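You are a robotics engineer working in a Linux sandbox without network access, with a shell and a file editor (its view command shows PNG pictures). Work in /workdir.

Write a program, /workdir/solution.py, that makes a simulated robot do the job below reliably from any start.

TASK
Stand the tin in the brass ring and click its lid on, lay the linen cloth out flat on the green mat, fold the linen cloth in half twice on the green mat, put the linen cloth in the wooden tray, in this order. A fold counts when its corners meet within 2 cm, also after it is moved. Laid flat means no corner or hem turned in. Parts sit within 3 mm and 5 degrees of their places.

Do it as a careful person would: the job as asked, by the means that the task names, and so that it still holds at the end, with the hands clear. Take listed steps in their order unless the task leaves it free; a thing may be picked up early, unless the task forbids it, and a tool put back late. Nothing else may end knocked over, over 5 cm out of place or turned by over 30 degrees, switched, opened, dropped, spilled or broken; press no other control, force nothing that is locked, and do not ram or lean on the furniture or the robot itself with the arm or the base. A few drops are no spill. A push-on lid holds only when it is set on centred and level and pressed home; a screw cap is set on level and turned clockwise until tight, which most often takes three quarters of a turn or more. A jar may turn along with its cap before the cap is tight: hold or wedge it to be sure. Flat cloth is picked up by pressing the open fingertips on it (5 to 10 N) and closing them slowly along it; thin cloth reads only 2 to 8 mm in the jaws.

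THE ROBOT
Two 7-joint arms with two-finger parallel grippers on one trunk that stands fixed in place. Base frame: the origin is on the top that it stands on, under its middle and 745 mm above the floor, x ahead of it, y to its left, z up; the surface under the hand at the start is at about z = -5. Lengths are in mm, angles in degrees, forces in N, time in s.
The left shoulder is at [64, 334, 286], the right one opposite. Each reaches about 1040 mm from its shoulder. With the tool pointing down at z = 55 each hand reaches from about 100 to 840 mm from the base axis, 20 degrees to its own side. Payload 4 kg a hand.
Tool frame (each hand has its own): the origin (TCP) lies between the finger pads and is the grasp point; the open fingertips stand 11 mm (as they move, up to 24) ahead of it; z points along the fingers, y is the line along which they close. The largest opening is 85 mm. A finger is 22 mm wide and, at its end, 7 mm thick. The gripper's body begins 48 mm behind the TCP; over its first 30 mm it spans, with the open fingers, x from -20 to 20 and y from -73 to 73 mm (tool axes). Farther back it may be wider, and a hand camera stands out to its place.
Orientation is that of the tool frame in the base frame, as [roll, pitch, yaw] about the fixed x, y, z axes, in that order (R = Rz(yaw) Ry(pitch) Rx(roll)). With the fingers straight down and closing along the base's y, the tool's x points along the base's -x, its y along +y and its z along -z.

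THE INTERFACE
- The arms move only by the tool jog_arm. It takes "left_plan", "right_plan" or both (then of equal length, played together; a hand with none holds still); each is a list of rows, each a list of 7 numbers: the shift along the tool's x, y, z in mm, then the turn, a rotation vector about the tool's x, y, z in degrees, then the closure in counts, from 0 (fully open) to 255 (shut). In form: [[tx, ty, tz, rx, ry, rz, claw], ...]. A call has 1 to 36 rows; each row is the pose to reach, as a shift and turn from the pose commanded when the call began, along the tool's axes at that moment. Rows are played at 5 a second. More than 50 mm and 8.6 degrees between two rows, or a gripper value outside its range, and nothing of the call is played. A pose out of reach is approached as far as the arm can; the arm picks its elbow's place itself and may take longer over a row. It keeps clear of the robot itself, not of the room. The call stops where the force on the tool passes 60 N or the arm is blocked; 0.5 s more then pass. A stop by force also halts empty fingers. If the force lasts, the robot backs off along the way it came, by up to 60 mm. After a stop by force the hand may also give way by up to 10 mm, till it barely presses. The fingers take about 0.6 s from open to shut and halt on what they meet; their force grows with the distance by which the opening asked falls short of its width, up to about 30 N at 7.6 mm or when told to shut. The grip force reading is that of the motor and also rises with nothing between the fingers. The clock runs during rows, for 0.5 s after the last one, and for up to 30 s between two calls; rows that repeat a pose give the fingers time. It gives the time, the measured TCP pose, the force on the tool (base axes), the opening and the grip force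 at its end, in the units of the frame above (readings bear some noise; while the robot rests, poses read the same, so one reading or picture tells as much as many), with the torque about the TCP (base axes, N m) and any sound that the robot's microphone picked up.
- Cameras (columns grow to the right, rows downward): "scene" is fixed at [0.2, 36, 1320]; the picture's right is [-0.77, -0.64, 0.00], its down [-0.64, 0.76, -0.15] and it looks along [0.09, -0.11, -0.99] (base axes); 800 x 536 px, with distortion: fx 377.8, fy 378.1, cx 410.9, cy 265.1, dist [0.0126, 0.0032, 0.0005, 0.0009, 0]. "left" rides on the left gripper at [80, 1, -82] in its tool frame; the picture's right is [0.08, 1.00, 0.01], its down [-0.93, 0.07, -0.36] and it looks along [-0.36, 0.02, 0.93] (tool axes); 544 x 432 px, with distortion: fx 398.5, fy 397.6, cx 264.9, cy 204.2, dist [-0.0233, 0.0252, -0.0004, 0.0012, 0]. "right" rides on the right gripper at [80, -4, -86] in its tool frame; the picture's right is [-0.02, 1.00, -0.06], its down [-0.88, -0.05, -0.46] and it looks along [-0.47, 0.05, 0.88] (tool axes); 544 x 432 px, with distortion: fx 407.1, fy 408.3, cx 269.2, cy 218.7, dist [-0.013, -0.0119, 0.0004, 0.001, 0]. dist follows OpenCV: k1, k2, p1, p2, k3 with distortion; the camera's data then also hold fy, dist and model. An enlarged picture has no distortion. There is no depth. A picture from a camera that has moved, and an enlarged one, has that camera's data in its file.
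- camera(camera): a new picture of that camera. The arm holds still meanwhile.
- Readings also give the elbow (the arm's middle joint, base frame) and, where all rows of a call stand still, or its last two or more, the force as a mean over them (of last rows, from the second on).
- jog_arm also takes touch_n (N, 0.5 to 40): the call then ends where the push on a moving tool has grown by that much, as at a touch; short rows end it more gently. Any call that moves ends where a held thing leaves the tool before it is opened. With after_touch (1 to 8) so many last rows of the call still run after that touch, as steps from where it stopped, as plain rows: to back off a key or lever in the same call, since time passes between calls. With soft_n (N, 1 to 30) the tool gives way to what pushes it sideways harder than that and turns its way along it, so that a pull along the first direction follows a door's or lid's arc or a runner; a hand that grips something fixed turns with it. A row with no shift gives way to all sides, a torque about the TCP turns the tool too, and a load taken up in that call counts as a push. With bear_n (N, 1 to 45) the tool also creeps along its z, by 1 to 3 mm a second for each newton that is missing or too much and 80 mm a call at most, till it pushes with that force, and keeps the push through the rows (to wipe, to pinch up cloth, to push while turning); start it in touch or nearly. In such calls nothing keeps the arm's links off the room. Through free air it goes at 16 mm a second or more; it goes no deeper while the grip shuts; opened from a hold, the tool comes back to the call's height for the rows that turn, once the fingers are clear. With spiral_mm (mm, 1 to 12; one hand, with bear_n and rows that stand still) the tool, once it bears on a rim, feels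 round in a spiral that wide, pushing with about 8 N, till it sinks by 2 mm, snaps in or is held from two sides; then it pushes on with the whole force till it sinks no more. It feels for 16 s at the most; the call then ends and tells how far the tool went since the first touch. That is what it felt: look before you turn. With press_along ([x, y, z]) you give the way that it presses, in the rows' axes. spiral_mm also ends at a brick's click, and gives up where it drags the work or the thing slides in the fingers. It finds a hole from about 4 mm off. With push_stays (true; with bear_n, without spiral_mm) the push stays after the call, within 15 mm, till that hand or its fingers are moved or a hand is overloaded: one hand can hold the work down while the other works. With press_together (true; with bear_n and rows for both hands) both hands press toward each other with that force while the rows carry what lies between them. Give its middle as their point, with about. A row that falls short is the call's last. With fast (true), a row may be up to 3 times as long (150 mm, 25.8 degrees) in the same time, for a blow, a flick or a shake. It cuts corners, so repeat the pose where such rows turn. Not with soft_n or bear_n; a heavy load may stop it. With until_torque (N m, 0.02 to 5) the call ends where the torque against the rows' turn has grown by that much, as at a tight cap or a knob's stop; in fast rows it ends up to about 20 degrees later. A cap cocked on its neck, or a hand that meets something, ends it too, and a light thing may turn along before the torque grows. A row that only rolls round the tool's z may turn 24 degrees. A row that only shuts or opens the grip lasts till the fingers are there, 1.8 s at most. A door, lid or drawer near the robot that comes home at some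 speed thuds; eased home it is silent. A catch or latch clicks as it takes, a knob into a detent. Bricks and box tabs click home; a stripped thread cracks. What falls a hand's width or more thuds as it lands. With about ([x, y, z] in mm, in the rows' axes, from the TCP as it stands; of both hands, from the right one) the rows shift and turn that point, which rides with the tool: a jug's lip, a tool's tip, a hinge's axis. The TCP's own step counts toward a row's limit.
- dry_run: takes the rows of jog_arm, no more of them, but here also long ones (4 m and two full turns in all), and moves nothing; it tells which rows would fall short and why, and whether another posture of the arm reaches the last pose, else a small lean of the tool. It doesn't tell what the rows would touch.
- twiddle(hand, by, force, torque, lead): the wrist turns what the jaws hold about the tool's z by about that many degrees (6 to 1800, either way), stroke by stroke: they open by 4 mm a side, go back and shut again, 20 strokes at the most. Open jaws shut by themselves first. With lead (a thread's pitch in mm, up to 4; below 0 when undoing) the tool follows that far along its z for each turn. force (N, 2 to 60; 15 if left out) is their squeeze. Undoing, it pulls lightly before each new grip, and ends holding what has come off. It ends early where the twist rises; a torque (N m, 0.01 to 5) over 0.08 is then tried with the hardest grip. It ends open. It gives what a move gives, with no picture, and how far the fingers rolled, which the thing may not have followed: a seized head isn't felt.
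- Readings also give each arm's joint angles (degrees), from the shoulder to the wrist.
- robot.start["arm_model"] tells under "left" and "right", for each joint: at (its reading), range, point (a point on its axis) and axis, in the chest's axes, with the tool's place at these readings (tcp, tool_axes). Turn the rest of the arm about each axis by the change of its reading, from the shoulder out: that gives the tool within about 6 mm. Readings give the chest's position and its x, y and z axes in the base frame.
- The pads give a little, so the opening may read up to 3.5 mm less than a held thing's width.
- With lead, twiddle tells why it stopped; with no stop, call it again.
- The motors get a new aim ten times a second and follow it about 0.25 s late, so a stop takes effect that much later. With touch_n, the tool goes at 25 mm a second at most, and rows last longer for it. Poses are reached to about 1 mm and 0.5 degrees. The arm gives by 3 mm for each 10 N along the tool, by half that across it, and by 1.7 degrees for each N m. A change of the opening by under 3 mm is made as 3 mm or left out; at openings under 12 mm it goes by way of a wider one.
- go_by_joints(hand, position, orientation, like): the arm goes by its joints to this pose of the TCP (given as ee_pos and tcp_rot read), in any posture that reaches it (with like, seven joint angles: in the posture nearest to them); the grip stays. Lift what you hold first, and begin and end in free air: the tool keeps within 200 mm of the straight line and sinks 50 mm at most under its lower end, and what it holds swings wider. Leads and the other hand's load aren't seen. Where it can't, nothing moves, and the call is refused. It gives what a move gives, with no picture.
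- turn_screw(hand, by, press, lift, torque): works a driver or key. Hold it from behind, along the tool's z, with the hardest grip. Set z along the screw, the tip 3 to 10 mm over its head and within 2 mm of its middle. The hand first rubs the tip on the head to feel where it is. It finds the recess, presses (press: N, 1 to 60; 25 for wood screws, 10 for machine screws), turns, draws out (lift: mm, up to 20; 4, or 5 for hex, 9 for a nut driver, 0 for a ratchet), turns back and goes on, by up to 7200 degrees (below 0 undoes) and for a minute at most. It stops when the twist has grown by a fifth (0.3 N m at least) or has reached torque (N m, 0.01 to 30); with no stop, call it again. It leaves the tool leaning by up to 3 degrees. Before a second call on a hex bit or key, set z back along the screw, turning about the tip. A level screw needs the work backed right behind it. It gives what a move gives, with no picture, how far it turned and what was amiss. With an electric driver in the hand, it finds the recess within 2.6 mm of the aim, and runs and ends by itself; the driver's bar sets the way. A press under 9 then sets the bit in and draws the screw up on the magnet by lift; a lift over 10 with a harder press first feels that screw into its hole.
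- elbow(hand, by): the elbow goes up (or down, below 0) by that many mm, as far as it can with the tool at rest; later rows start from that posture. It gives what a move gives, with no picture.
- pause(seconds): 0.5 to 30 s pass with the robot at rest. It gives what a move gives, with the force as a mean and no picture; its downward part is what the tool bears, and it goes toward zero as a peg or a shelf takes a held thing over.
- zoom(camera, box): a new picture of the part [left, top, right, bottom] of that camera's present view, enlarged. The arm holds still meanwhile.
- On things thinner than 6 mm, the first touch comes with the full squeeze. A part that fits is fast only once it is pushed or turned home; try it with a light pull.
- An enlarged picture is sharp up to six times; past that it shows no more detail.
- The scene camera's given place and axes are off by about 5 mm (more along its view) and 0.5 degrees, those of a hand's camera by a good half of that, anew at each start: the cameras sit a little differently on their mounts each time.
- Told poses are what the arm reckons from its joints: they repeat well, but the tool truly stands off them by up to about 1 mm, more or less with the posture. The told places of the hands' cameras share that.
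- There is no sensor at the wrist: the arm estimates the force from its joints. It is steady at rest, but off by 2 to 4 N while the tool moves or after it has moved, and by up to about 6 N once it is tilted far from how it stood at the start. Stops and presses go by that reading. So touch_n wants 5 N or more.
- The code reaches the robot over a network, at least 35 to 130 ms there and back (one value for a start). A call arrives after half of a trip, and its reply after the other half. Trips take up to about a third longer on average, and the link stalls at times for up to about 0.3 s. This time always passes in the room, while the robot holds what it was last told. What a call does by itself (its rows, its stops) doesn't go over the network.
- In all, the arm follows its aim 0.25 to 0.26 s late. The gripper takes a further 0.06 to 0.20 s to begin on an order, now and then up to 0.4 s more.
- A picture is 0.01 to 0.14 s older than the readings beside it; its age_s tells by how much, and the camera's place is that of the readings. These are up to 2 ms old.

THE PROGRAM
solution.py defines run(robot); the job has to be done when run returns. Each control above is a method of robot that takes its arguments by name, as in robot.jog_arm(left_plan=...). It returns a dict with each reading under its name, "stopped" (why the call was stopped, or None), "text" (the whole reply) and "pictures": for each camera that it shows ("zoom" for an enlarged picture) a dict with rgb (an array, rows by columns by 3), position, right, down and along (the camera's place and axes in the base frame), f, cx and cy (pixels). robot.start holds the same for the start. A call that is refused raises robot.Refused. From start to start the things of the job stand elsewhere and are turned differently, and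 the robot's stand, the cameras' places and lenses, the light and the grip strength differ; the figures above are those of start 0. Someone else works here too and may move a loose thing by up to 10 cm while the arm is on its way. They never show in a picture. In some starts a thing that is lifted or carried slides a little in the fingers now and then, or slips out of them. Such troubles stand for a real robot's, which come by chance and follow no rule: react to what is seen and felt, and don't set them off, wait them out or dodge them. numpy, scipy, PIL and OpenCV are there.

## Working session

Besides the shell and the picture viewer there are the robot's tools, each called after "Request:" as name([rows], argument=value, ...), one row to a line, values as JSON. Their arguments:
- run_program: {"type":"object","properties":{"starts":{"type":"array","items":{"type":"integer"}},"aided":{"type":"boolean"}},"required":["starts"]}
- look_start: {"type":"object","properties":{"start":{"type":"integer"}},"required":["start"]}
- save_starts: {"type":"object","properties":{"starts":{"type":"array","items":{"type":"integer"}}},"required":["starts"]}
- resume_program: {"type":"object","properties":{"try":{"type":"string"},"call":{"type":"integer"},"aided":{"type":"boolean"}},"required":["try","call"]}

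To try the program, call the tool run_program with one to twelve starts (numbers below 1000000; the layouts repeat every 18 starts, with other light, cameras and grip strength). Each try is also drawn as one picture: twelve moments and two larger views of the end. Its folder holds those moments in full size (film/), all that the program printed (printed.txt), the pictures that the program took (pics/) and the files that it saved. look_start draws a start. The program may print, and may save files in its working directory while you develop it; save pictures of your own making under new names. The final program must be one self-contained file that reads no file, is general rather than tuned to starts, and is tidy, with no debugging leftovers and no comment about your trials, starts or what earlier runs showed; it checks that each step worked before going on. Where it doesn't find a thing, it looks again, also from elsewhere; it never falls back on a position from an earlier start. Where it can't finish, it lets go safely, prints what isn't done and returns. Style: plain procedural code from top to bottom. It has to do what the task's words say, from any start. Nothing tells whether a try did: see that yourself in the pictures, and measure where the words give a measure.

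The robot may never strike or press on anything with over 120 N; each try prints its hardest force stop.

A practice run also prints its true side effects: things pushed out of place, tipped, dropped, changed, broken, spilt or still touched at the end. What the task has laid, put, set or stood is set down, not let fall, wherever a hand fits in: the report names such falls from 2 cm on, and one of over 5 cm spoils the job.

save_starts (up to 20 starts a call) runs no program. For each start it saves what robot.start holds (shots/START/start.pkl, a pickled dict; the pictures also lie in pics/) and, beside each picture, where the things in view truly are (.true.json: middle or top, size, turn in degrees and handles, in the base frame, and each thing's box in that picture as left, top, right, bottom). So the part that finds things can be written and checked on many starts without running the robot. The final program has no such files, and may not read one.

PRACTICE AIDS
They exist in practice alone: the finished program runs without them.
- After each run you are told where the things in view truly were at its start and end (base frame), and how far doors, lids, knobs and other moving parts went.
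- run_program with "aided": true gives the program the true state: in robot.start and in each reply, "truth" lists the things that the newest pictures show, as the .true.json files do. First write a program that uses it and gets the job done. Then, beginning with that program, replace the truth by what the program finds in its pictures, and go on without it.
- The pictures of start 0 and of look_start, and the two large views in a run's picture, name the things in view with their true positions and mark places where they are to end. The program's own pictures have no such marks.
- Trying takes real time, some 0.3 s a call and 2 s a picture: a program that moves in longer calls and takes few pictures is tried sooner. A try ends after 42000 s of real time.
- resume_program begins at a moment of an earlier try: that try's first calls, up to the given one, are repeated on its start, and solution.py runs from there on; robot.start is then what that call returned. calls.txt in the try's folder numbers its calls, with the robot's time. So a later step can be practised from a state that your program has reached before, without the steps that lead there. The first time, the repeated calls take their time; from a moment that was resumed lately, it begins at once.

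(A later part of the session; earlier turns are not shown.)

```bash
cd /workdir; wc -l src/*.py; cat src/f_fold.py
```

```text
  270 src/a_core.py
  264 src/b_vision.py
  269 src/c_tin.py
  174 src/d_clothsee.py
  483 src/e_cloth.py
  287 src/f_fold.py
   55 src/y_run.py
   73 src/z_dev.py
 1875 total
# ---------------------------------------------------------------- folding the cloth and putting it away

OVERHANG = 22  # how far an end of the cloth is put over the table's edge, to be taken there by its faces
INSET = 21  # how far from the corners of that end the hands take it
NEAT, FAIR = (-9.5, 7.5), (-18, 10)  # how far the outline may be off after a fold, and after the cloth is moved
ARC = (.03, 30), (.2, 92), (.42, 150), (.6, 150), (.8, 98), (.94, 52), (1, 22), (1, 9)
FOUR_LAYERS = 2.2  # the jaws read more than this on the cloth folded twice


def finger_pose(xy, height, yaw, opening, tilt, splay):
    """The pose with the front fingertip at xy. Tilt points the fingers to the rear, splay points them to the tray."""
    q = np.array([0, 0, 0, yaw, 0, 0, claw(opening)], float)
    pads = Rotation.from_euler('ZX', [yaw, tilt], degrees=True)
    axes = (pads * Rotation.from_euler('Y', splay, degrees=True)).as_matrix() @ np.diag([-1., 1., -1.])
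    turned, q[4:6] = yaw_and_lean(axes)
    q[3] += wrap(turned - yaw)
    q[:3] = (lifted(xy, S['z0'] + height) + pads.apply([0, opening / 2, 11 * np.sin(np.radians(splay))])
             - axes[:, 2] * tip_ahead(opening))
    return q


def near_enough(hand, *poses):
    return all((joints := posture(hand, q)) is not None and joints[3] > 19 and joints[5] < 111 for q in poses)


def play_rows(rows):
    if play({hand: [row[hand] for row in rows] for hand in HANDS}):
        raise Mishap('a move with the cloth was stopped')


def ends_of(corners):
    """The rear and the front corners, the left one first in each pair."""
    order = corners[np.argsort(corners @ S['v'])]
    return [two[np.argsort(-two @ S['u'])] for two in (order[:2], order[2:])]


def folded_ends(cloth, square, allowed):
    """The ends of the folded cloth. Layers that do not cover each other show in the size and shape of its outline."""
    if cloth is None:
        raise Mishap('the folded cloth was not found')
    corners, wavy, blunt = four_sides(cloth)
    rear, front = ends_of(corners)
    sizes = side_lengths(corners) if square else np.array([length(left - right) for left, right in (rear, front)])
    excess = sizes - S['side'] / 2
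    log('NOTE', 'excess', excess.round(), 'wavy %.0f blunt %.0f' % (wavy, blunt.max()), 'gap', log_gap(square))
    if excess.min() < allowed[0] or max(excess.max(), wavy + 2, blunt.max() + 1) > allowed[1]:
        raise Mishap('the folded cloth\'s corners do not meet')
    return rear, front


def overhangs_of(cloth, rear, front, depth):
    """How far the folded cloth reaches beyond the table where each hand will take it, as seen and as its depth tells."""
    places = [spot(corner @ S['u'] - SIDE[hand] * INSET, S['table edge'] + OVERHANG) for hand, corner in zip(HANDS, front)]
    seen = np.array([OVERHANG + hem_beyond(cloth['picture'], xy, S['v'], 22) for xy in places])
    told = rear @ S['v'] + depth - S['front'] - S['table edge']
    overhangs = told + np.clip(seen - told, -8, 8) / 2
    log('overhangs', dict(zip(HANDS, overhangs.round(1))), seen, told)
    return np.where(front @ S['v'] > S['front'] - 9, overhangs, 0)


def scoop_poses(along, overhang, tilt, splay):
    """The poses by which the front finger gets below an overhanging end, those that shut the jaws, and where they do.

    A hand that can lie flat enough reaches in under the end. A steeper one pins the cloth with its rear finger and
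    turns the end up against it with the front one, easing off once so that the hem cannot jam across the jaws.
    """
    def at(out, height, opening):
        return finger_pose(spot(along, S['table edge'] + out), height, heading(S['u']), opening, tilt, splay)

    cos, sin = way(tilt)
    if tilt < 38:
        flap = np.interp(tilt, [20, 30], [36, 29])
        pin, wide, touching = overhang - flap, (flap + 10) / cos, (flap - 3) / cos
        below, shutting = ([at(pin + w * cos, np.interp(w, [13, touching - 10, touching], [6, 8, 3]) - w * sin, w) for w in part]
                           for part in (np.linspace(wide, touching + 4, 3), (*np.linspace(touching, 13, 6), 20, 20, 16, 13, 0, 0)))
    else:
        wide, pin = 85 if tilt < 45 else 70, np.interp(tilt, [30, 55], [overhang - 26, 4])
        level, last = np.interp(tilt, [30, 55], [4 + 11 * abs(way(splay)[1]), 0]), max(4 - pin, 0) / cos
        below = [at(out, -32, wide) for out in (overhang + 10, 4)] + [at(4, level - last * sin, wide)]
        shutting = [at(pin + min(w, last) * cos, level - min(w, last) * sin, w)
                    for w in (*np.linspace(wide, 29, 6), 25, 21, 17, 13, 0, 0)]
    return [at(overhang + 12 - 60 * cos, 110, wide), at(overhang + 11, 25, wide)] + below, shutting, pin


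def edge_tilt(hand, along, overhang, splay):
    """The flattest tilt with which the hand can work at the table's edge."""
    for tilt in range(60, 7, -1):
        around, shutting, _ = scoop_poses(along, overhang, tilt, splay)
        if near_enough(hand, *around, *shutting):
            break
    return tilt


def take_at_edge(front, overhangs, splays):
    """Take all layers of the overhanging end near its two corners.

    Returns for each hand where it holds the cloth, its tilt, and the length of the flap that reaches into its jaws.
    """
    places = {hand: corner @ S['u'] - SIDE[hand] * INSET for hand, corner in zip(HANDS, front)}
    overhangs = dict(zip(HANDS, overhangs))
    tilts = {hand: edge_tilt(hand, places[hand], overhangs[hand], splays[hand]) for hand in HANDS}
    plans = {hand: scoop_poses(places[hand], overhangs[hand], tilts[hand], splays[hand]) for hand in HANDS}
    around = [dict(zip(HANDS, both)) for both in zip(plans['left'][0], plans['right'][0])]
    log('tilts', tilts, splays)
    jump('right', around[0]['right'])
    jump('left', changed(around[0]['left'], around[0]['left'][:2] + S['u'] * 30))
    if play(in_step(around, 10, 7)):
        raise Mishap('the way round the table\'s edge was blocked')
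    log_hand('under'); log_peek('right'); log_peek('left')
    if play({'left': plans['left'][1], 'right': [around[-1]['right']] * 10 + plans['right'][1]}):
        raise Mishap('the jaws were stopped at the table\'s edge')
    log_hand('taken'); log_peek('right'); log_peek('left')
    check_held()
    return ({hand: spot(places[hand], S['table edge'] + plans[hand][2]) for hand in HANDS}, tilts,
            {hand: overhangs[hand] - plans[hand][2] for hand in HANDS})


def toward_right_foot(along):
    """How much (-1 to 1) the right hand's work at the table's edge should give way along the mat for its reach."""
    off = FOOT['right'] - spot(along, 0)
    return np.clip(off @ S['u'] / 120, -1, 1) * np.interp(-off @ S['v'], [560, 615], [0, 1])


def fold_once(corners):
    """Lift the cloth by the middles of two opposite hems and lay it across the mat, one end over the table's edge."""
    middles = (corners + np.roll(corners, -1, 0)) / 2
    left, right = middles[np.argmax(middles @ S['u']) - np.array([0, 2])]
    axis, span = heading(left - right), length(left - right) - 26
    middle = (left + right) / 2 + way(axis + 90) * 2.3  # the half that comes to lie underneath loses a little in the fold
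    axis, across, turns = heading(S['u']) + wrap(axis - heading(S['u'])), heading(S['u']) - 90, (0, 180)
    goals = {hand: q for hand, turn in zip(HANDS, turns)
             for q in pinch_poses(hand, middle + SIDE[hand] * way(axis) * span / 2, axis) if abs(q[3] - axis - turn) < 1}
    if len(goals) < 2:
        raise Mishap('the middles of the hems are out of reach')
    pinch(goals)
    half = S['side'] / 2
    rest = spot(S['work'] - 84 + 55 * toward_right_foot(S['work'] - 35), S['table edge'] + OVERHANG - half + 1)
    air = rest + S['u'] * 215 + S['v'] * 25

    def at(xy, angle, height):
        return pair(xy, angle, span - 2, height, turns)

    carry([at(middle, axis, 30), at(middle, axis, half + 15)], 25)
    check_held()
    carry([at(middle + (air - middle) * t, axis + (across - axis) * t, half + 15) for t in np.linspace(0, 1, 9)], 25)
    carry([at(rest + (air - rest) * t, across, height) for t, height in ((.86, half - 25), (.23, 25), (.12, 8), (0, 6))], 18)
    check_held()
    log_hand('laid')
    let_go(across)
    log('FOLD1')
    cloth = look_at_cloth(rest + S['u'] * 65 + S['v'] * 15, 500)
    rear, front = folded_ends(cloth, False, NEAT)
    return rear, front, overhangs_of(cloth, rear, front, S['side'])


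def fold_again(rear, front, overhangs):
    """Take both layers of the overhanging end by its corners and lay it on the other end."""
    half, square, give = S['side'] / 2, heading(S['u']), min(toward_right_foot(front[1] @ S['u']), 0)
    splays = {'left': 14 - 16 * give, 'right': 10 * give}
    while splays['left'] < 42 and edge_tilt('left', front[0] @ S['u'] - INSET, overhangs[0], splays['left']) < 45:
        splays['left'] += 1
    if np.abs(overhangs - OVERHANG).max() > 10:
        raise Mishap('the end of the cloth does not lie at the table\'s edge')
    held, tilts, flaps = take_at_edge(front, overhangs, splays)
    turn = wrap(heading(front.mean(0) - rear.mean(0)) + 90 - square)
    leftward, forward = way(square + turn), way(square + turn - 90)
    hems = {hand: corner - leftward * SIDE[hand] * INSET for hand, corner in zip(HANDS, rear)}
    goal = {hand: hems[hand] + leftward * 3 + forward * (flaps[hand] + 8) for hand in HANDS}

    def one(hand, t, height, opening, last_tilt):
        return finger_pose(held[hand] + (goal[hand] - held[hand]) * t, height, square + turn * t, opening,
                           np.interp(t, [0, .6], [tilts[hand], last_tilt]), splays[hand])

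    last = {hand: next((tilt for tilt in range(0, 24, 2) if usable(hand, one(hand, 1.04, 9, 34, tilt))), 24) for hand in HANDS}

    def at(t, height, opening=0):
        return {hand: one(hand, t, min(height, half - 5 - flaps[hand]), opening, last[hand]) for hand in HANDS}

    carry([at(t, height) for t, height in ARC], 16)
    log_hand('over'); log_peek('right'); log_peek('left')
    check_held()
    play_rows([at(1, 9, w) for w in (13, 20, 27, 34)] + [at(1 + k / 60, 12 + 3 * k, 34) for k in range(6)])  # tips the flaps over
    lift_off()
    log('FOLD2', last)
    cloth = look_at_cloth(rear.mean(0) + S['v'] * half / 2, 380)
    rear, front = folded_ends(cloth, True, NEAT)
    if stripe_order(cloth, grown(cloth['mask'], -10)) < .65 * S['stripe order']:
        raise Mishap('a layer of the cloth was left behind in the fold')
    return rear, front


def slide_to_edge(rear, front):
    """Slide the folded cloth under the left hand's open fingertips through a quarter turn, until its open side overhangs.

    Returns the corners at the mat's edge and how far the cloth overhangs at each.
    """
    half, middle, last = S['side'] / 2, (rear + front).mean(0) / 2, heading(S['u']) - 90
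    first = last + 90 + wrap(heading(front[0] - rear[0]) - last)
    along = middle @ S['u'] + 40 - 60 * min(toward_right_foot(front[1] @ S['u']), 0)
    goal = spot(along, S['table edge'] + OVERHANG - half / 2)

    def at(t, height=0):
        angle = first + (last - first) * min(1, 1.3 * t)
        return hold_pose('left', middle + (goal - middle) * t + way(angle) * 30, height, angle, 85)

    for _ in range(3):
        park('right')
        set_down({'left': at(0)})
        level = pose('left')[2] - at(0)[2] - 1
        if move('left', *(at(t, level) for t in np.linspace(0, 1, 20)), step=9):
            break
        log_hand('pushed %.1f' % level, 'left')
        lift_off(['left'])
        cloth = look_at_cloth(goal, 380)
        rear, front = folded_ends(cloth, False, FAIR)
        overhangs = overhangs_of(cloth, rear, front, half)
        if np.abs(overhangs - OVERHANG).max() < 8:
            return front, overhangs
        first = last + wrap(heading(rear[0] - rear[1]) - 90 - last)
        middle = rear.mean(0) + way(first) * half / 2
    raise Mishap('the folded cloth could not be slid to the table\'s edge')


def put_in_tray(front, overhangs):
    """Take the folded cloth by its open side, all four corners in one hand, and draw it in over the tray's rear rim."""
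    half, square = S['side'] / 2, heading(S['u'])
    bay, angle, size = S['bay']
    angle = square + wrap(angle - square)
    ahead, rim = way(angle - 90), -size[1] / 2 - TRAY_WALL
    lines = {hand: bay + way(angle) * SIDE[hand] * (length(front[0] - front[1]) / 2 - INSET) for hand in HANDS}
    splays, last = {'right': min(16 * toward_right_foot(front[1] @ S['u']), 0)}, {'left': 25, 'right': 0}
    for hand in ('right', 'left'):
        splays.setdefault(hand, abs(splays['right']) + 14)
        while splays[hand] < 60 and not near_enough(hand, *(
                finger_pose(lines[hand] + ahead * out, height, angle, 0, last[hand], splays[hand])
                for out, height in ((rim - 25, half + 35), (half / 2 + 5, 45)))):
            splays[hand] += 1
    held, tilts, flaps = take_at_edge(front, overhangs, splays)
    if opening('left') < FOUR_LAYERS:
        raise Mishap('not all corners came into the jaws')

    def lifting(t, height):
        return {hand: finger_pose(held[hand] - (S['v'] * 70 + S['u'] * 90 * t) * t, height - flaps[hand], square, 0,
                                  tilts[hand] * (1 - t) + last[hand] * t, splays[hand]) for hand in HANDS}

    def laying(out, height, bent=0, opening=0):
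        return {hand: finger_pose(lines[hand] + ahead * (out + opening - bent * flaps[hand]), height - (1 - bent) * flaps[hand],
                                  angle, opening, last[hand], splays[hand]) for hand in HANDS}

    carry([lifting(.15, 55), lifting(.55, half - 10), lifting(1, half + 35)], 18)
    check_held()
    log_hand('hung'); log_peek('scene')
    carry([laying(rim - 22, half + 40)], 20)
    end = min(half / 2, size[1] / 2 - 35 + flaps['left'])
    carry([laying(rim - 22, half + 12), laying(rim + 15, half), laying(end - 30, 45, 1), laying(end, 25, 1),
           laying(end, TRAY_FLOOR + 6, 1)], 16)
    log_hand('in tray'); log_peek('left')
    check_held()
    play({hand: [laying(end + on * max(flaps[hand] - 18, 0), TRAY_FLOOR + up, 1, w)[hand]
                 for on, up, w in ((0, 6, 13), (0, 6, 17), (0, 8, 17), (.3, 14, 17), (.7, 20, 17), (1, 26, 17), (1, 48, 17))]
          for hand in HANDS})
    play(in_step([{hand: changed(hand, pose(hand)[:2] + S['u'] * 45 - S['v'] * 30, rise=90) for hand in HANDS}], 25, 7))
    park('left')
    log('TRAY'); log_tag('bay')
    cloth = find_cloth_in_bay(look_at(bay, 360))
    log_cloth(cloth)
    folded_ends(cloth, True, FAIR)
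    if cloth['hidden'].mean() > .2:
        raise Mishap('the cloth lies on the tray\'s rim')


def fold_flat(corners):
    front, overhangs = slide_to_edge(*fold_again(*fold_once(corners)))
    survey_tray('lid on the tin')
    put_in_tray(front, overhangs)


def fold_and_put_away():
    for _ in range(12):
        try:
            return fold_flat(lay_flat())
        except Mishap as mishap:
            log('MISHAP', mishap)
            put_down()
    raise GiveUp('the cloth could not be folded and put away neatly')
```

```bash
cd /workdir; cat src/e_cloth.py
```

```text
# ---------------------------------------------------------------- handling the cloth

CLOTH_SIDE = 338
PINCH = 42  # the opening from which the fingertips gather a ridge of cloth
HELD = .5  # the jaws read more than this with cloth in them
SIDE = {'left': 1, 'right': -1}
HAND_BALLS = np.array([[0, 0, -60, 48], [0, 35, -60, 32], [0, -35, -60, 32], [85, 0, -90, 32],
                       [55, 0, -160, 50], [0, 0, -250, 50]], float)


def hand_balls(q):
    return q[:3] + HAND_BALLS[:, :3] @ tool_axes(q).T


def usable(hand, q):
    """Whether the arm reaches the pose with its hand clear of the trunk and of both arms' feet."""
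    posts = np.array([[15, 0], FOOT['left'], FOOT['right']])
    gaps = np.linalg.norm(hand_balls(q)[:, None, :2] - posts, axis=-1) - HAND_BALLS[:, 3:]
    return gaps.min() > 58 and in_reach(hand, q)


def arms_apart(left, right):
    arms = [np.linspace(FOOT[hand], wrist(q)[:2], 25) for hand, q in zip(HANDS, (left, right))]
    gaps = np.linalg.norm(hand_balls(left)[:, None] - hand_balls(right), axis=-1) - HAND_BALLS[:, 3:] - HAND_BALLS[:, 3]
    return np.linalg.norm(arms[0][:, None] - arms[1], axis=-1).min() > 135 and gaps.min() > 25


def pinch_poses(hand, xy, yaw, opening=PINCH):
    """The usable poses with both open fingertips on the mat, for this yaw and for the opposite one."""
    poses = []
    for angle in yaw + 180 * np.arange(-3, 4):
        if abs(angle - middle_yaw(hand, xy)) < 180:
            toward = way(angle) * np.sign(way(angle) @ (FOOT[hand] - xy)) * (1 if length(xy - FOOT[hand]) < 450 else -1)
            leaning = (tip_pose(xy, 0, angle, opening, toward * slant) for slant in range(0, 25, 3))
            poses.append(next((q for q in leaning if usable(hand, q) and in_reach(hand, changed(q, rise=40))), None))
    return [q for q in poses if q is not None]


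def pair(middle, axis, span, height, turns=(0, 0), lean=0):
    """Both hands shut, span apart along the axis, the left one at its head and leaning out by `lean`."""
    return {hand: hold_pose(hand, middle + SIDE[hand] * way(axis) * span / 2, height, axis + turn,
                            lean=-way(axis) * lean * (hand == 'left')) for hand, turn in zip(HANDS, turns)}


def set_down(goals):
    """Bring the fingertips down until they touch."""
    for hand in sorted(goals, reverse=True):
        jump(hand, raised(hand, goals[hand]))
    play(in_step([{hand: changed(q, rise=up) for hand, q in goals.items()} for up in (40, 20, 8)], 25, 7))
    for hand, q in goals.items():
        touch_down(hand, q)


def gathering(hand, press=2.4):
    """Rows that press the open fingertips on the cloth and shut them along it."""
    wide = 85 - S['claw'][hand] / 3
    return [changed(hand, rise=tip_ahead(w) - tip_ahead(wide) - press, opening=w)
            for w in (wide, *np.linspace(wide, 13, 5), 0, 0)]


def pinch(goals):
    set_down(goals)
    log_hand('down', *goals)
    rows = {hand: gathering(hand) for hand in goals}
    play(rows)
    log_hand('pinch', *goals)
    if min(map(opening, goals)) < HELD:
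        play({hand: rows[hand][::-1] for hand in goals})
        raise Mishap('the fingers got no cloth')


def check_held(hands=HANDS):
    if min(map(opening, hands)) < HELD:
        raise Mishap('the cloth slipped out of a hand')


def let_go(axis, gap=18):
    """Open both hands a little and draw them off the ends of the ridge that they held."""
    play({hand: [changed(hand, opening=gap)] * 2 for hand in HANDS})
    apart = {hand: raised(hand, changed(hand, pose(hand)[:2] + SIDE[hand] * way(axis) * 28), pose(hand)[2] - S['z0'] - 8)
             for hand in HANDS}
    play(in_step([apart, {hand: raised(hand, q) for hand, q in apart.items()}], 18, 7))


def lift_off(hands=HANDS):
    play(in_step([{hand: changed(hand, rise=up) for hand in hands} for up in (0, 3, 20)]
                 + [{hand: raised(hand, pose(hand)) for hand in hands}], 32, 7))


def drag_out(hand):
    """Hang the cloth from one hand and lay it down at full length at the place of work."""
    q = pose(hand)
    low, high = (150, 290) if hand == 'right' else (20, 220)
    yaw = np.clip(q[3], low, high)
    path = [(tip_place(q), max(q[2] - S['z0'], 50), q[3]), (spot(S['work'] - 40, -190), max(q[2], 150), yaw)]
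    path += [(spot(S['work'] + along, out), height, yaw) for along, out, height in
             ((60, -160, 460), (290, -130, 460), (220, -135, 400), (-90, -160, 60), (-135, -160, 16))]
    carry([{hand: hold_pose(hand, *point)} for point in path], 38)
    play({hand: [changed(hand, opening=50)] * 2})
    S['crumpled'] = []


def put_down():
    """After a mishap, lay down on the mat what is still held."""
    for _ in range(3):
        holding = [hand for hand in HANDS if S['claw'][hand] > 240 and opening(hand) > HELD]
        log_hand('put down')
        for hand in HANDS:
            if hand not in holding[-1:] and S['claw'][hand] > 200:
                play({hand: [changed(hand, rise=3, opening=40)] * 2})
        for hand in HANDS:
            if holding and hand != holding[-1]:
                park(hand)
        try:
            if holding:
                drag_out(holding[-1])
            return
        except Mishap:
            continue


def tray_room(xy):
    """How far a point lies outside the tray."""
    return -cv2.pointPolygonTest(np.float32(corners_of(*S['tray'])), tuple(map(float, xy)), True)


def fetch_cloth():
    """Find the cloth by its stripes, take it by the end that is nearest to the place of work and draw it there."""
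    park('left')
    log_tag('heap')
    for place in (spot(S['end'], -380), spot(S['work'], -200), S['bay'][0], spot(S['end'] - 200, -380)):
        points = find_stripes(look_at(place, 500, -30), place)
        if points is not None and length(points.mean(0) - place) > 110:
            points = find_stripes(look_at(points.mean(0), 500, -30), points.mean(0))
        if points is not None:
            break
    else:
        raise GiveUp('the cloth was not found')
    middle = points.mean(0)
    goal = spot(S['work'] - 80, -100) + S['dice'].normal(size=2) * 60 * S['fetches']
    S['fetches'] += 1
    for xy in points[np.argsort(np.linalg.norm(points - goal, axis=1))][20::10]:
        xy = xy + unit(middle - xy) * 14
        poses = pinch_poses('right', xy, heading(middle - xy))
        if poses and abs(tray_room(xy)) > 45:
            log('fetch', xy, middle); log_truth('linen cloth')
            pinch({'right': min(poses, key=lambda q: abs(q[3] - 220))})
            return drag_out('right')
    raise GiveUp('the cloth lies out of reach')


def grips_at(cloth, hand, tip, axis):
    """Pinches near a tip with both fingertips on the cloth, as (cost, pose); best is a ridge along the axis."""
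    near = cloth['grid'][covered(cloth, circle(tip['at'], 70, 0)[:, :2]) & cloth['mask']]
    near = near[np.argsort(np.linalg.norm(near - tip['at'], axis=1))]
    prints = np.array([[x, y] for x in (-12, 12) for y in (-PINCH / 2 - 11, 0, PINCH / 2 + 11)])
    grips = []
    for turn in (0, 30, -30, 60, -60, 90):
        yaw = axis + turn
        fits = cloth['mask'][cells(cloth, near[:, None] + prints @ way(np.array([yaw, yaw + 90])))].all(1)
        xy = near[fits.argmax()]
        if fits.any() and min(tray_room(xy + way(yaw + 90) * y) for y in (-34, 0, 34)) > 17:
            grips += [(abs(turn) / 250 + length(xy - tip['at']) / 150 + length(q[4:6]) / 100, q)
                      for q in pinch_poses(hand, xy, yaw)]
    return grips


def hem_likeness(cloth, a, b):
    """How far the outline between two tips runs straight, and along the stripes or across them (0 to 1)."""
    edge, count = cloth['edge'], len(cloth['edge'])
    run, first = min(((q['index'] - p['index']) % count, p['index']) for p, q in ((a, b), (b, a)))
    straight = np.clip((length(a['at'] - b['at']) / run - .8) / .15, 0, 1)
    return cloth['with the weave'][(first + np.arange(run)) % count].mean() * straight


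def can_spread(goals, turn):
    """Whether the wrists can turn far enough for the whole way over the front edge and back."""
    return all(abs(q[3] + turn - middle_yaw(hand, spot(S['work'] + SIDE[hand] * 155, out))) < 160
               for hand, q in goals.items() for out in (70, -310))


def choose_pair(cloth, tried, turn_over):
    """Pinches at the two tips that most likely are the ends of one hem, on another side than those tried in vain.

    Returns the poses, whether it looks like a whole hem, and the side of the cloth as a heading.
    """
    def trust(tip):
        crumpled = any(length(xy - tip['at']) < 75 for xy in S['crumpled'])
        return 0 if crumpled else np.interp(tip['corner'], [0, .15, 1], [.1, .8, 1])

    pairs = []
    for a, b in permutations(cloth['tips'], 2):
        apart = length(a['at'] - b['at'])
        if apart > 190:
            hem, inward = hem_likeness(cloth, a, b), leads_inward(a['at'], b['at'], cloth['middle'])
            side = heading(a['at'] - b['at']) + (-90 if inward else 90)
            whole = hem > .5 and 295 < apart < 365 and cloth['mask'].sum() > 55000
            score = (1.2 * np.interp(hem, [.25, .55], [0, 1]) * np.interp(apart, [275, 300, 350, 375], [0, 1, 1, 0])
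                     + np.interp(apart, [170, 320, 340, 460], [0, .3, .3, -1]) + .4 * hem + .8 * (trust(a) + trust(b))
                     + (-2 if turn_over else .2) * inward + whole * (.3 * inward + min(apart - 295, 28) / 30)
                     - 1.5 * sum(abs(wrap(side - other)) < 45 for other in tried) + S['dice'].normal() * .05)
            pairs.append((score, whole, side, a, b))
    best = (-99, None, False, 0)
    for score, whole, side, a, b in sorted(pairs, key=lambda entry: -entry[0]):
        axis = heading(a['at'] - b['at'])
        turn = wrap(heading(S['u']) - axis)
        if score - .4 < best[0] or abs(turn) > 135:
            continue
        for (left_cost, left), (right_cost, right) in product(grips_at(cloth, 'left', a, axis), grips_at(cloth, 'right', b, axis)):
            goals = {'left': left, 'right': right}
            twist = abs(left[3] + turn - 135) + abs(right[3] + turn - 190)
            total = score - left_cost - right_cost - abs(turn) / 500 - twist / 3000
            if total > best[0] and can_spread(goals, turn) and arms_apart(left, right):
                best = total, goals, whole and max(abs(wrap(q[3] - axis, 180)) for q in (left, right)) < 5, side
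                log_pair = (round(score, 2), round(total, 2), uv(a['at']), uv(b['at']), a['corner'], b['corner'], turn, wrap(left[3] - axis, 180), wrap(right[3] - axis, 180))
    if best[1]: log('pair', *log_pair)  # dev
    return best[1:]


def leads_inward(left, right, body):
    """Whether the cloth's body is in front of the hands once they stand side by side along the mat."""
    return cross(left - right, body - right) < 0


def shake_out(cloth):
    """Take the cloth by one tip and lay it down anew."""
    options = [(tip['corner'] + length(tip['at'] - cloth['middle']) / 200 - cost + S['dice'].normal() * .1, hand, q)
               for tip in cloth['tips'] for hand in HANDS
               for cost, q in grips_at(cloth, hand, tip, heading(tip['at'] - cloth['middle']))]
    if not options:
        return fetch_cloth()
    _, hand, q = max(options, key=lambda option: option[0])
    log('shake', hand, q)
    if hand == 'left':
        park('right')
    pinch({hand: q})
    drag_out(hand)


def held_span():
    return length(tip_place(pose('left')) - tip_place(pose('right')))


def hang(goals):
    """Lift the cloth by two pinches and draw it gently taut between them. Returns their span and the hands' turns."""
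    def pull():
        return (np.array(S['reply']['right_ft_force']) - S['reply']['left_ft_force'])[:2] @ S['u']

    pinch(goals)
    left, right = tip_place(goals['left']), tip_place(goals['right'])
    middle, span, square = (left + right) / 2, length(left - right) - 8, heading(S['u'])
    axis = square - wrap(square - heading(left - right))
    turns = [goals[hand][3] - axis for hand in HANDS]
    air = spot(S['work'], -140)
    carry([pair(middle, axis, span, 40, turns)]
          + [pair(middle + (air - middle) * t, axis + (square - axis) * t, span, 130 + 210 * min(1, 1.5 * t), turns)
             for t in np.linspace(0, 1, 7)], 40)
    pulls = [pull()]
    while span < 400 and pulls[-1] < np.median(pulls[-6:-1] or pulls) + 4:
        check_held()
        span += 8
        if play(in_step([pair(air, square, span, 340, turns)], 20, 7)):
            raise Mishap('the cloth was pulled out of a hand')
        pulls.append(pull())
    check_held()
    log('pulls', np.array(pulls))
    return held_span() - 10, turns


def stroking(hand, reach):
    """Rows that open the shut jaws on the cloth: one fingertip holds it down while the other strokes it by `reach`."""
    q = pose(hand)
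    return [changed(q, q[:2] + unit(reach) * w / 2, opening=w, rise=tip_ahead(w) - tip_ahead(0) - 1.5)
            for w in (0, *np.linspace(13, length(reach), 7))]


def smooth_ridges():
    """Stroke out the two pinched ridges toward the rear."""
    for hand in HANDS:
        touch_down(hand, changed(hand, rise=-8))
    play({hand: stroking(hand, (PINCH + 3) * (SIDE[hand] * S['u'] / 10 - S['v'])) for hand in HANDS})
    lift_off()


def lay_inward(span, turns, by_hem):
    """Let the cloth hang beyond the table's edge and draw it in over it, which wipes its trailing part flat."""
    square = heading(S['u'])
    along = max(S['work'], (corners_of(*S['tray']) @ S['u']).max() + span / 2 + 35)

    def at(out, height):
        return pair(spot(along, out), square, span, height, turns)

    last = next((out for out in range(-302, -150, 10) if all(usable(*entry) for entry in at(out, 8).items())), -150)
    rest, height = at(last, 8), 55 if by_hem or span > 330 else 110
    for hand, q in rest.items():
        for level in pinch_poses(hand, tip_place(q) - S['v'] * PINCH / 2, q[3]):
            if by_hem and abs(level[3] - q[3]) < 1:
                rest[hand] = tip_pose(tip_place(q), 8, q[3], 0, level[4:6])
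    carry([at(70, 330), at(70, height + 15), at(-100, height), at(last + 10, height), at(last - 2, 25), rest], 30)
    check_held()
    S['crumpled'] = [] if by_hem else [tip_place(q) for q in rest.values()]
    smooth_ridges() if by_hem else let_go(square, 36)


def lay_outward(span, turns, beyond):
    """Lay the cloth down toward the front and let go so far beyond the mat's edge, where the ridges fall out."""
    carry([pair(spot(S['work'], out), heading(S['u']), span, height, turns)
           for out, height in ((-305, 325), (-303, 300), (-235, 250), (beyond - 62, 45), (beyond, 14))], 26)
    S['crumpled'] = []
    let_go(heading(S['u']), 36)


def spread(cloth, goals, by_hem):
    """Hang the cloth from two points and lay it down. A held hem has to lead, or it would end folded back."""
    inward = leads_inward(tip_place(goals['left']), tip_place(goals['right']), cloth['middle'])
    span, turns = hang(goals)
    by_hem = by_hem and 275 < span < 330
    log('span', span, ('I' if inward else 'O') if by_hem else 'g')
    if by_hem and not inward:
        lay_outward(span, turns, np.interp(cloth['mask'].sum(), [60000, 72000], [8, 32]))  # doubled, it would slide off
    else:
        lay_inward(span, turns, by_hem)


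def slide(*paths):
    """Set shut fingertips on the cloth and move each along its path of (xy, depth of press). False if out of reach.

    Fingertips that glide over the cloth go with the flat of a finger ahead, or the slit between them would catch it.
    """
    def ways(hand, path):
        for yaw in heading(S['u']) + 90 * np.arange(-2, 3):
            if path[0][1] < 1 and abs(way(yaw) @ unit(path[1][0] - path[0][0])) > .7:
                continue
            for slant in sorted(range(-24, 25, 3), key=abs):
                poses = [tip_pose(xy, -press, yaw, 0, unit(path[0][0] - FOOT[hand]) * slant)
                         for xy, press in [(path[0][0], 0), *path]]
                if all(usable(hand, changed(q, rise=up)) for q in poses for up in (0, 40)):
                    yield poses
                    break

    plans = [dict(zip(hands, both)) for hands in permutations(HANDS) for both in product(*map(ways, hands, paths))]
    plans = [plan for plan in plans if len(plan) == 1 or all(map(arms_apart, plan['left'], plan['right']))]
    if not plans:
        log('NOTE unreachable')
        return False
    plan = min(plans, key=lambda plan: sum(length(q[4:6]) + abs(q[3] - middle_yaw(hand, q)) / 30 - SIDE[hand] * q[1] / 50
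                                           for hand in plan for q in plan[hand]))
    set_down({hand: path[0] for hand, path in plan.items()})
    level = {hand: pose(hand)[2] - path[0][2] for hand, path in plan.items()}
    stopped = play(in_step([{hand: changed(path[k + 1], rise=level[hand]) for hand, path in plan.items()}
                            for k in (0, *range(len(paths[0])))], 7, 7))
    log_hand('slid', *plan)
    lift_off(plan)
    return not stopped


def drawing(xy, shift, press=1.5):
    return [(xy, press), (xy + shift, press)]


def pull_back(cloth):
    """Slide a spread cloth that reaches over the front edge back by its rear corners. False if they are not in order."""
    inner = cloth['grid'][grown(cloth['mask'], -17)]
    if S['crumpled'] or cloth['mask'].sum() < 55000:
        return False
    rear = (inner @ S['v']).min() - S['front']
    left, right = [inner[np.argmax(inner @ (SIDE[hand] * S['u'] - S['v']))] for hand in HANDS]
    shift = spot(S['work'], min(-336, rear - 10)) - (left + right) / 2
    if length(left - right) < 190 or rear + shift @ S['v'] < -365:
        return False
    log('pull back', uv(left), uv(right), shift @ S['v'])
    return any(slide(drawing(left, shift + (aside + 2) * S['u']), drawing(right, shift + (aside - 2) * S['u']))
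               for aside in (0, -10, -20))


def pull_in(cloth):
    """Draw what hangs over the front edge up onto the mat."""
    inner = cloth['grid'][grown(cloth['mask'], -7)]
    band = inner[inner @ S['v'] > (inner @ S['v']).max() - 40]
    left, right = (band[band @ S['u'] * side > (band @ S['u'] * side).max() - 25].mean(0) for side in (1, -1))
    log('pull in', uv(left), uv(right))
    slide(*(drawing(xy, -110 * S['v']) for xy in ((left, right) if length(left - right) > 190 else [band.mean(0)])))


def skew_of(corners):
    return length(corners[0] - corners[2]) - length(corners[1] - corners[3])


def stroke_out(corners, end, other):
    """Hold a hem down and stroke lightly along it and off its end. That pulls it taut and turns its corner out."""
    along = unit(corners[other] - corners[end])
    corner = corners[end] + 17 * way(heading(along) + 90) * np.sign(cross(along, corners.mean(0) - corners[end]))
    beyond = min(17, tray_room(corner) - 17)
    log('smooth', uv(corners[end]), uv(corners[other]))
    return slide(drawing(corner + along * 95, -along * (95 + beyond), .3), drawing(corner + along * 280, 0, 6))


def square_up(corners, skew):
    """Draw the ends of the shorter diagonal apart."""
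    a, b = corners[[1, 3]] if skew > 0 else corners[[0, 2]]
    pull = unit(a - b) * (abs(skew) / 4 + 5)
    log('square', skew)
    return slide(drawing(a - unit(pull) * 45, pull, 5), drawing(b + unit(pull) * 45, -pull, 5))


def smooth(cloth, done):
    """Work on the worst fault of a nearly flat cloth that is not in the list of those done. False if none is left."""
    corners, wavy, blunt = four_sides(cloth)
    tips = tips_of(cloth, corners)
    if cloth['mask'].sum() < 99000 or wavy > 20 or blunt.max() > 25:
        return False
    strokes = []
    for end, step in product(range(4), (1, 3)):
        other = (end + step) % 4
        along, slack = unit(corners[other] - corners[end]), CLOTH_SIDE - length(tips[other] - tips[end])
        name = [round((heading(d) - heading(S['u'])) / 45) % 8 for d in (along, corners[end] - cloth['middle'])]
        if name not in done and (blunt[end] > 5 or slack > 9):
            strokes.append((2 * blunt[end] + slack + (tips[end] - corners[end]) @ along, name, end, other))
    for _, name, end, other in sorted(strokes, reverse=True):
        done.append(name)
        if stroke_out(corners, end, other):
            return True
    if abs(skew_of(tips)) < 6 or blunt.max() > 9 or done.count('square') > 2:
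        return False
    done.append('square')
    return square_up(corners, skew_of(tips))


def unevenness(cloth):
    """How far the cloth is from a full square on the open mat. Below 1, no corner or hem is turned in."""
    corners, wavy, blunt = four_sides(cloth)
    tips = tips_of(cloth, corners)
    slack = CLOTH_SIDE - side_lengths(tips).min()
    return max(wavy / 9, blunt.max() / 6.5, slack / 13, abs(skew_of(tips)) / 9, cloth['hidden'].sum() / 15)


def lay_flat():
    """Spread the cloth again and again, from other sides when that gains nothing, and smooth it until it lies flat.

    Each time that it comes out nearly flat, a little more of what is left is put down to its own size and waves.
    If a corner stays tucked under, the cloth is turned over, so that the corner can be stroked out.
    """
    widest, tried, smoothed, nearly_flat = 0, [], [], 0
    for _ in range(160):
        try:
            cloth = look_at_cloth(spot(S['work'], -200), 570)
            if cloth is None:
                fetch_cloth()
                continue
            area = cloth['mask'].sum()
            in_front = cloth['edge'] @ S['v'] > S['front'] - 12
            overhanging = (cloth['hidden'] & in_front).sum()
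            if (cloth['hidden'] & ~in_front).mean() > .15 and area < 55000:
                fetch_cloth()
                continue
            if overhanging >= 15 and pull_back(cloth):
                continue
            if overhanging > 110:
                pull_in(cloth)
                continue
            if smooth(cloth, smoothed):
                continue
            if unevenness(cloth) < min(1 + nearly_flat / 12, 1.6):
                corners = four_sides(cloth)[0]
                S['side'], S['stripe order'] = side_lengths(corners).mean(), stripe_order(cloth, grown(cloth['mask'], -10))
                return corners
            if area > widest + 4000:
                widest, tried = area, []
            nearly_flat, smoothed = nearly_flat + (area > 104000), []
            turn_over = area > 104000 and nearly_flat % 3 == 2 and four_sides(cloth)[2].max() > 11
            goals, by_hem, side = choose_pair(cloth, tried, turn_over)
            if goals and len(tried) < (12 if widest > 104000 else 4):
                tried = [] if turn_over else tried + [side]
                spread(cloth, goals, by_hem and not turn_over)
            else:
                widest, tried = 0, []
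                shake_out(cloth)
        except Mishap as mishap:
            log('MISHAP', mishap)
            put_down()
    raise GiveUp('the cloth would not lie flat')
```

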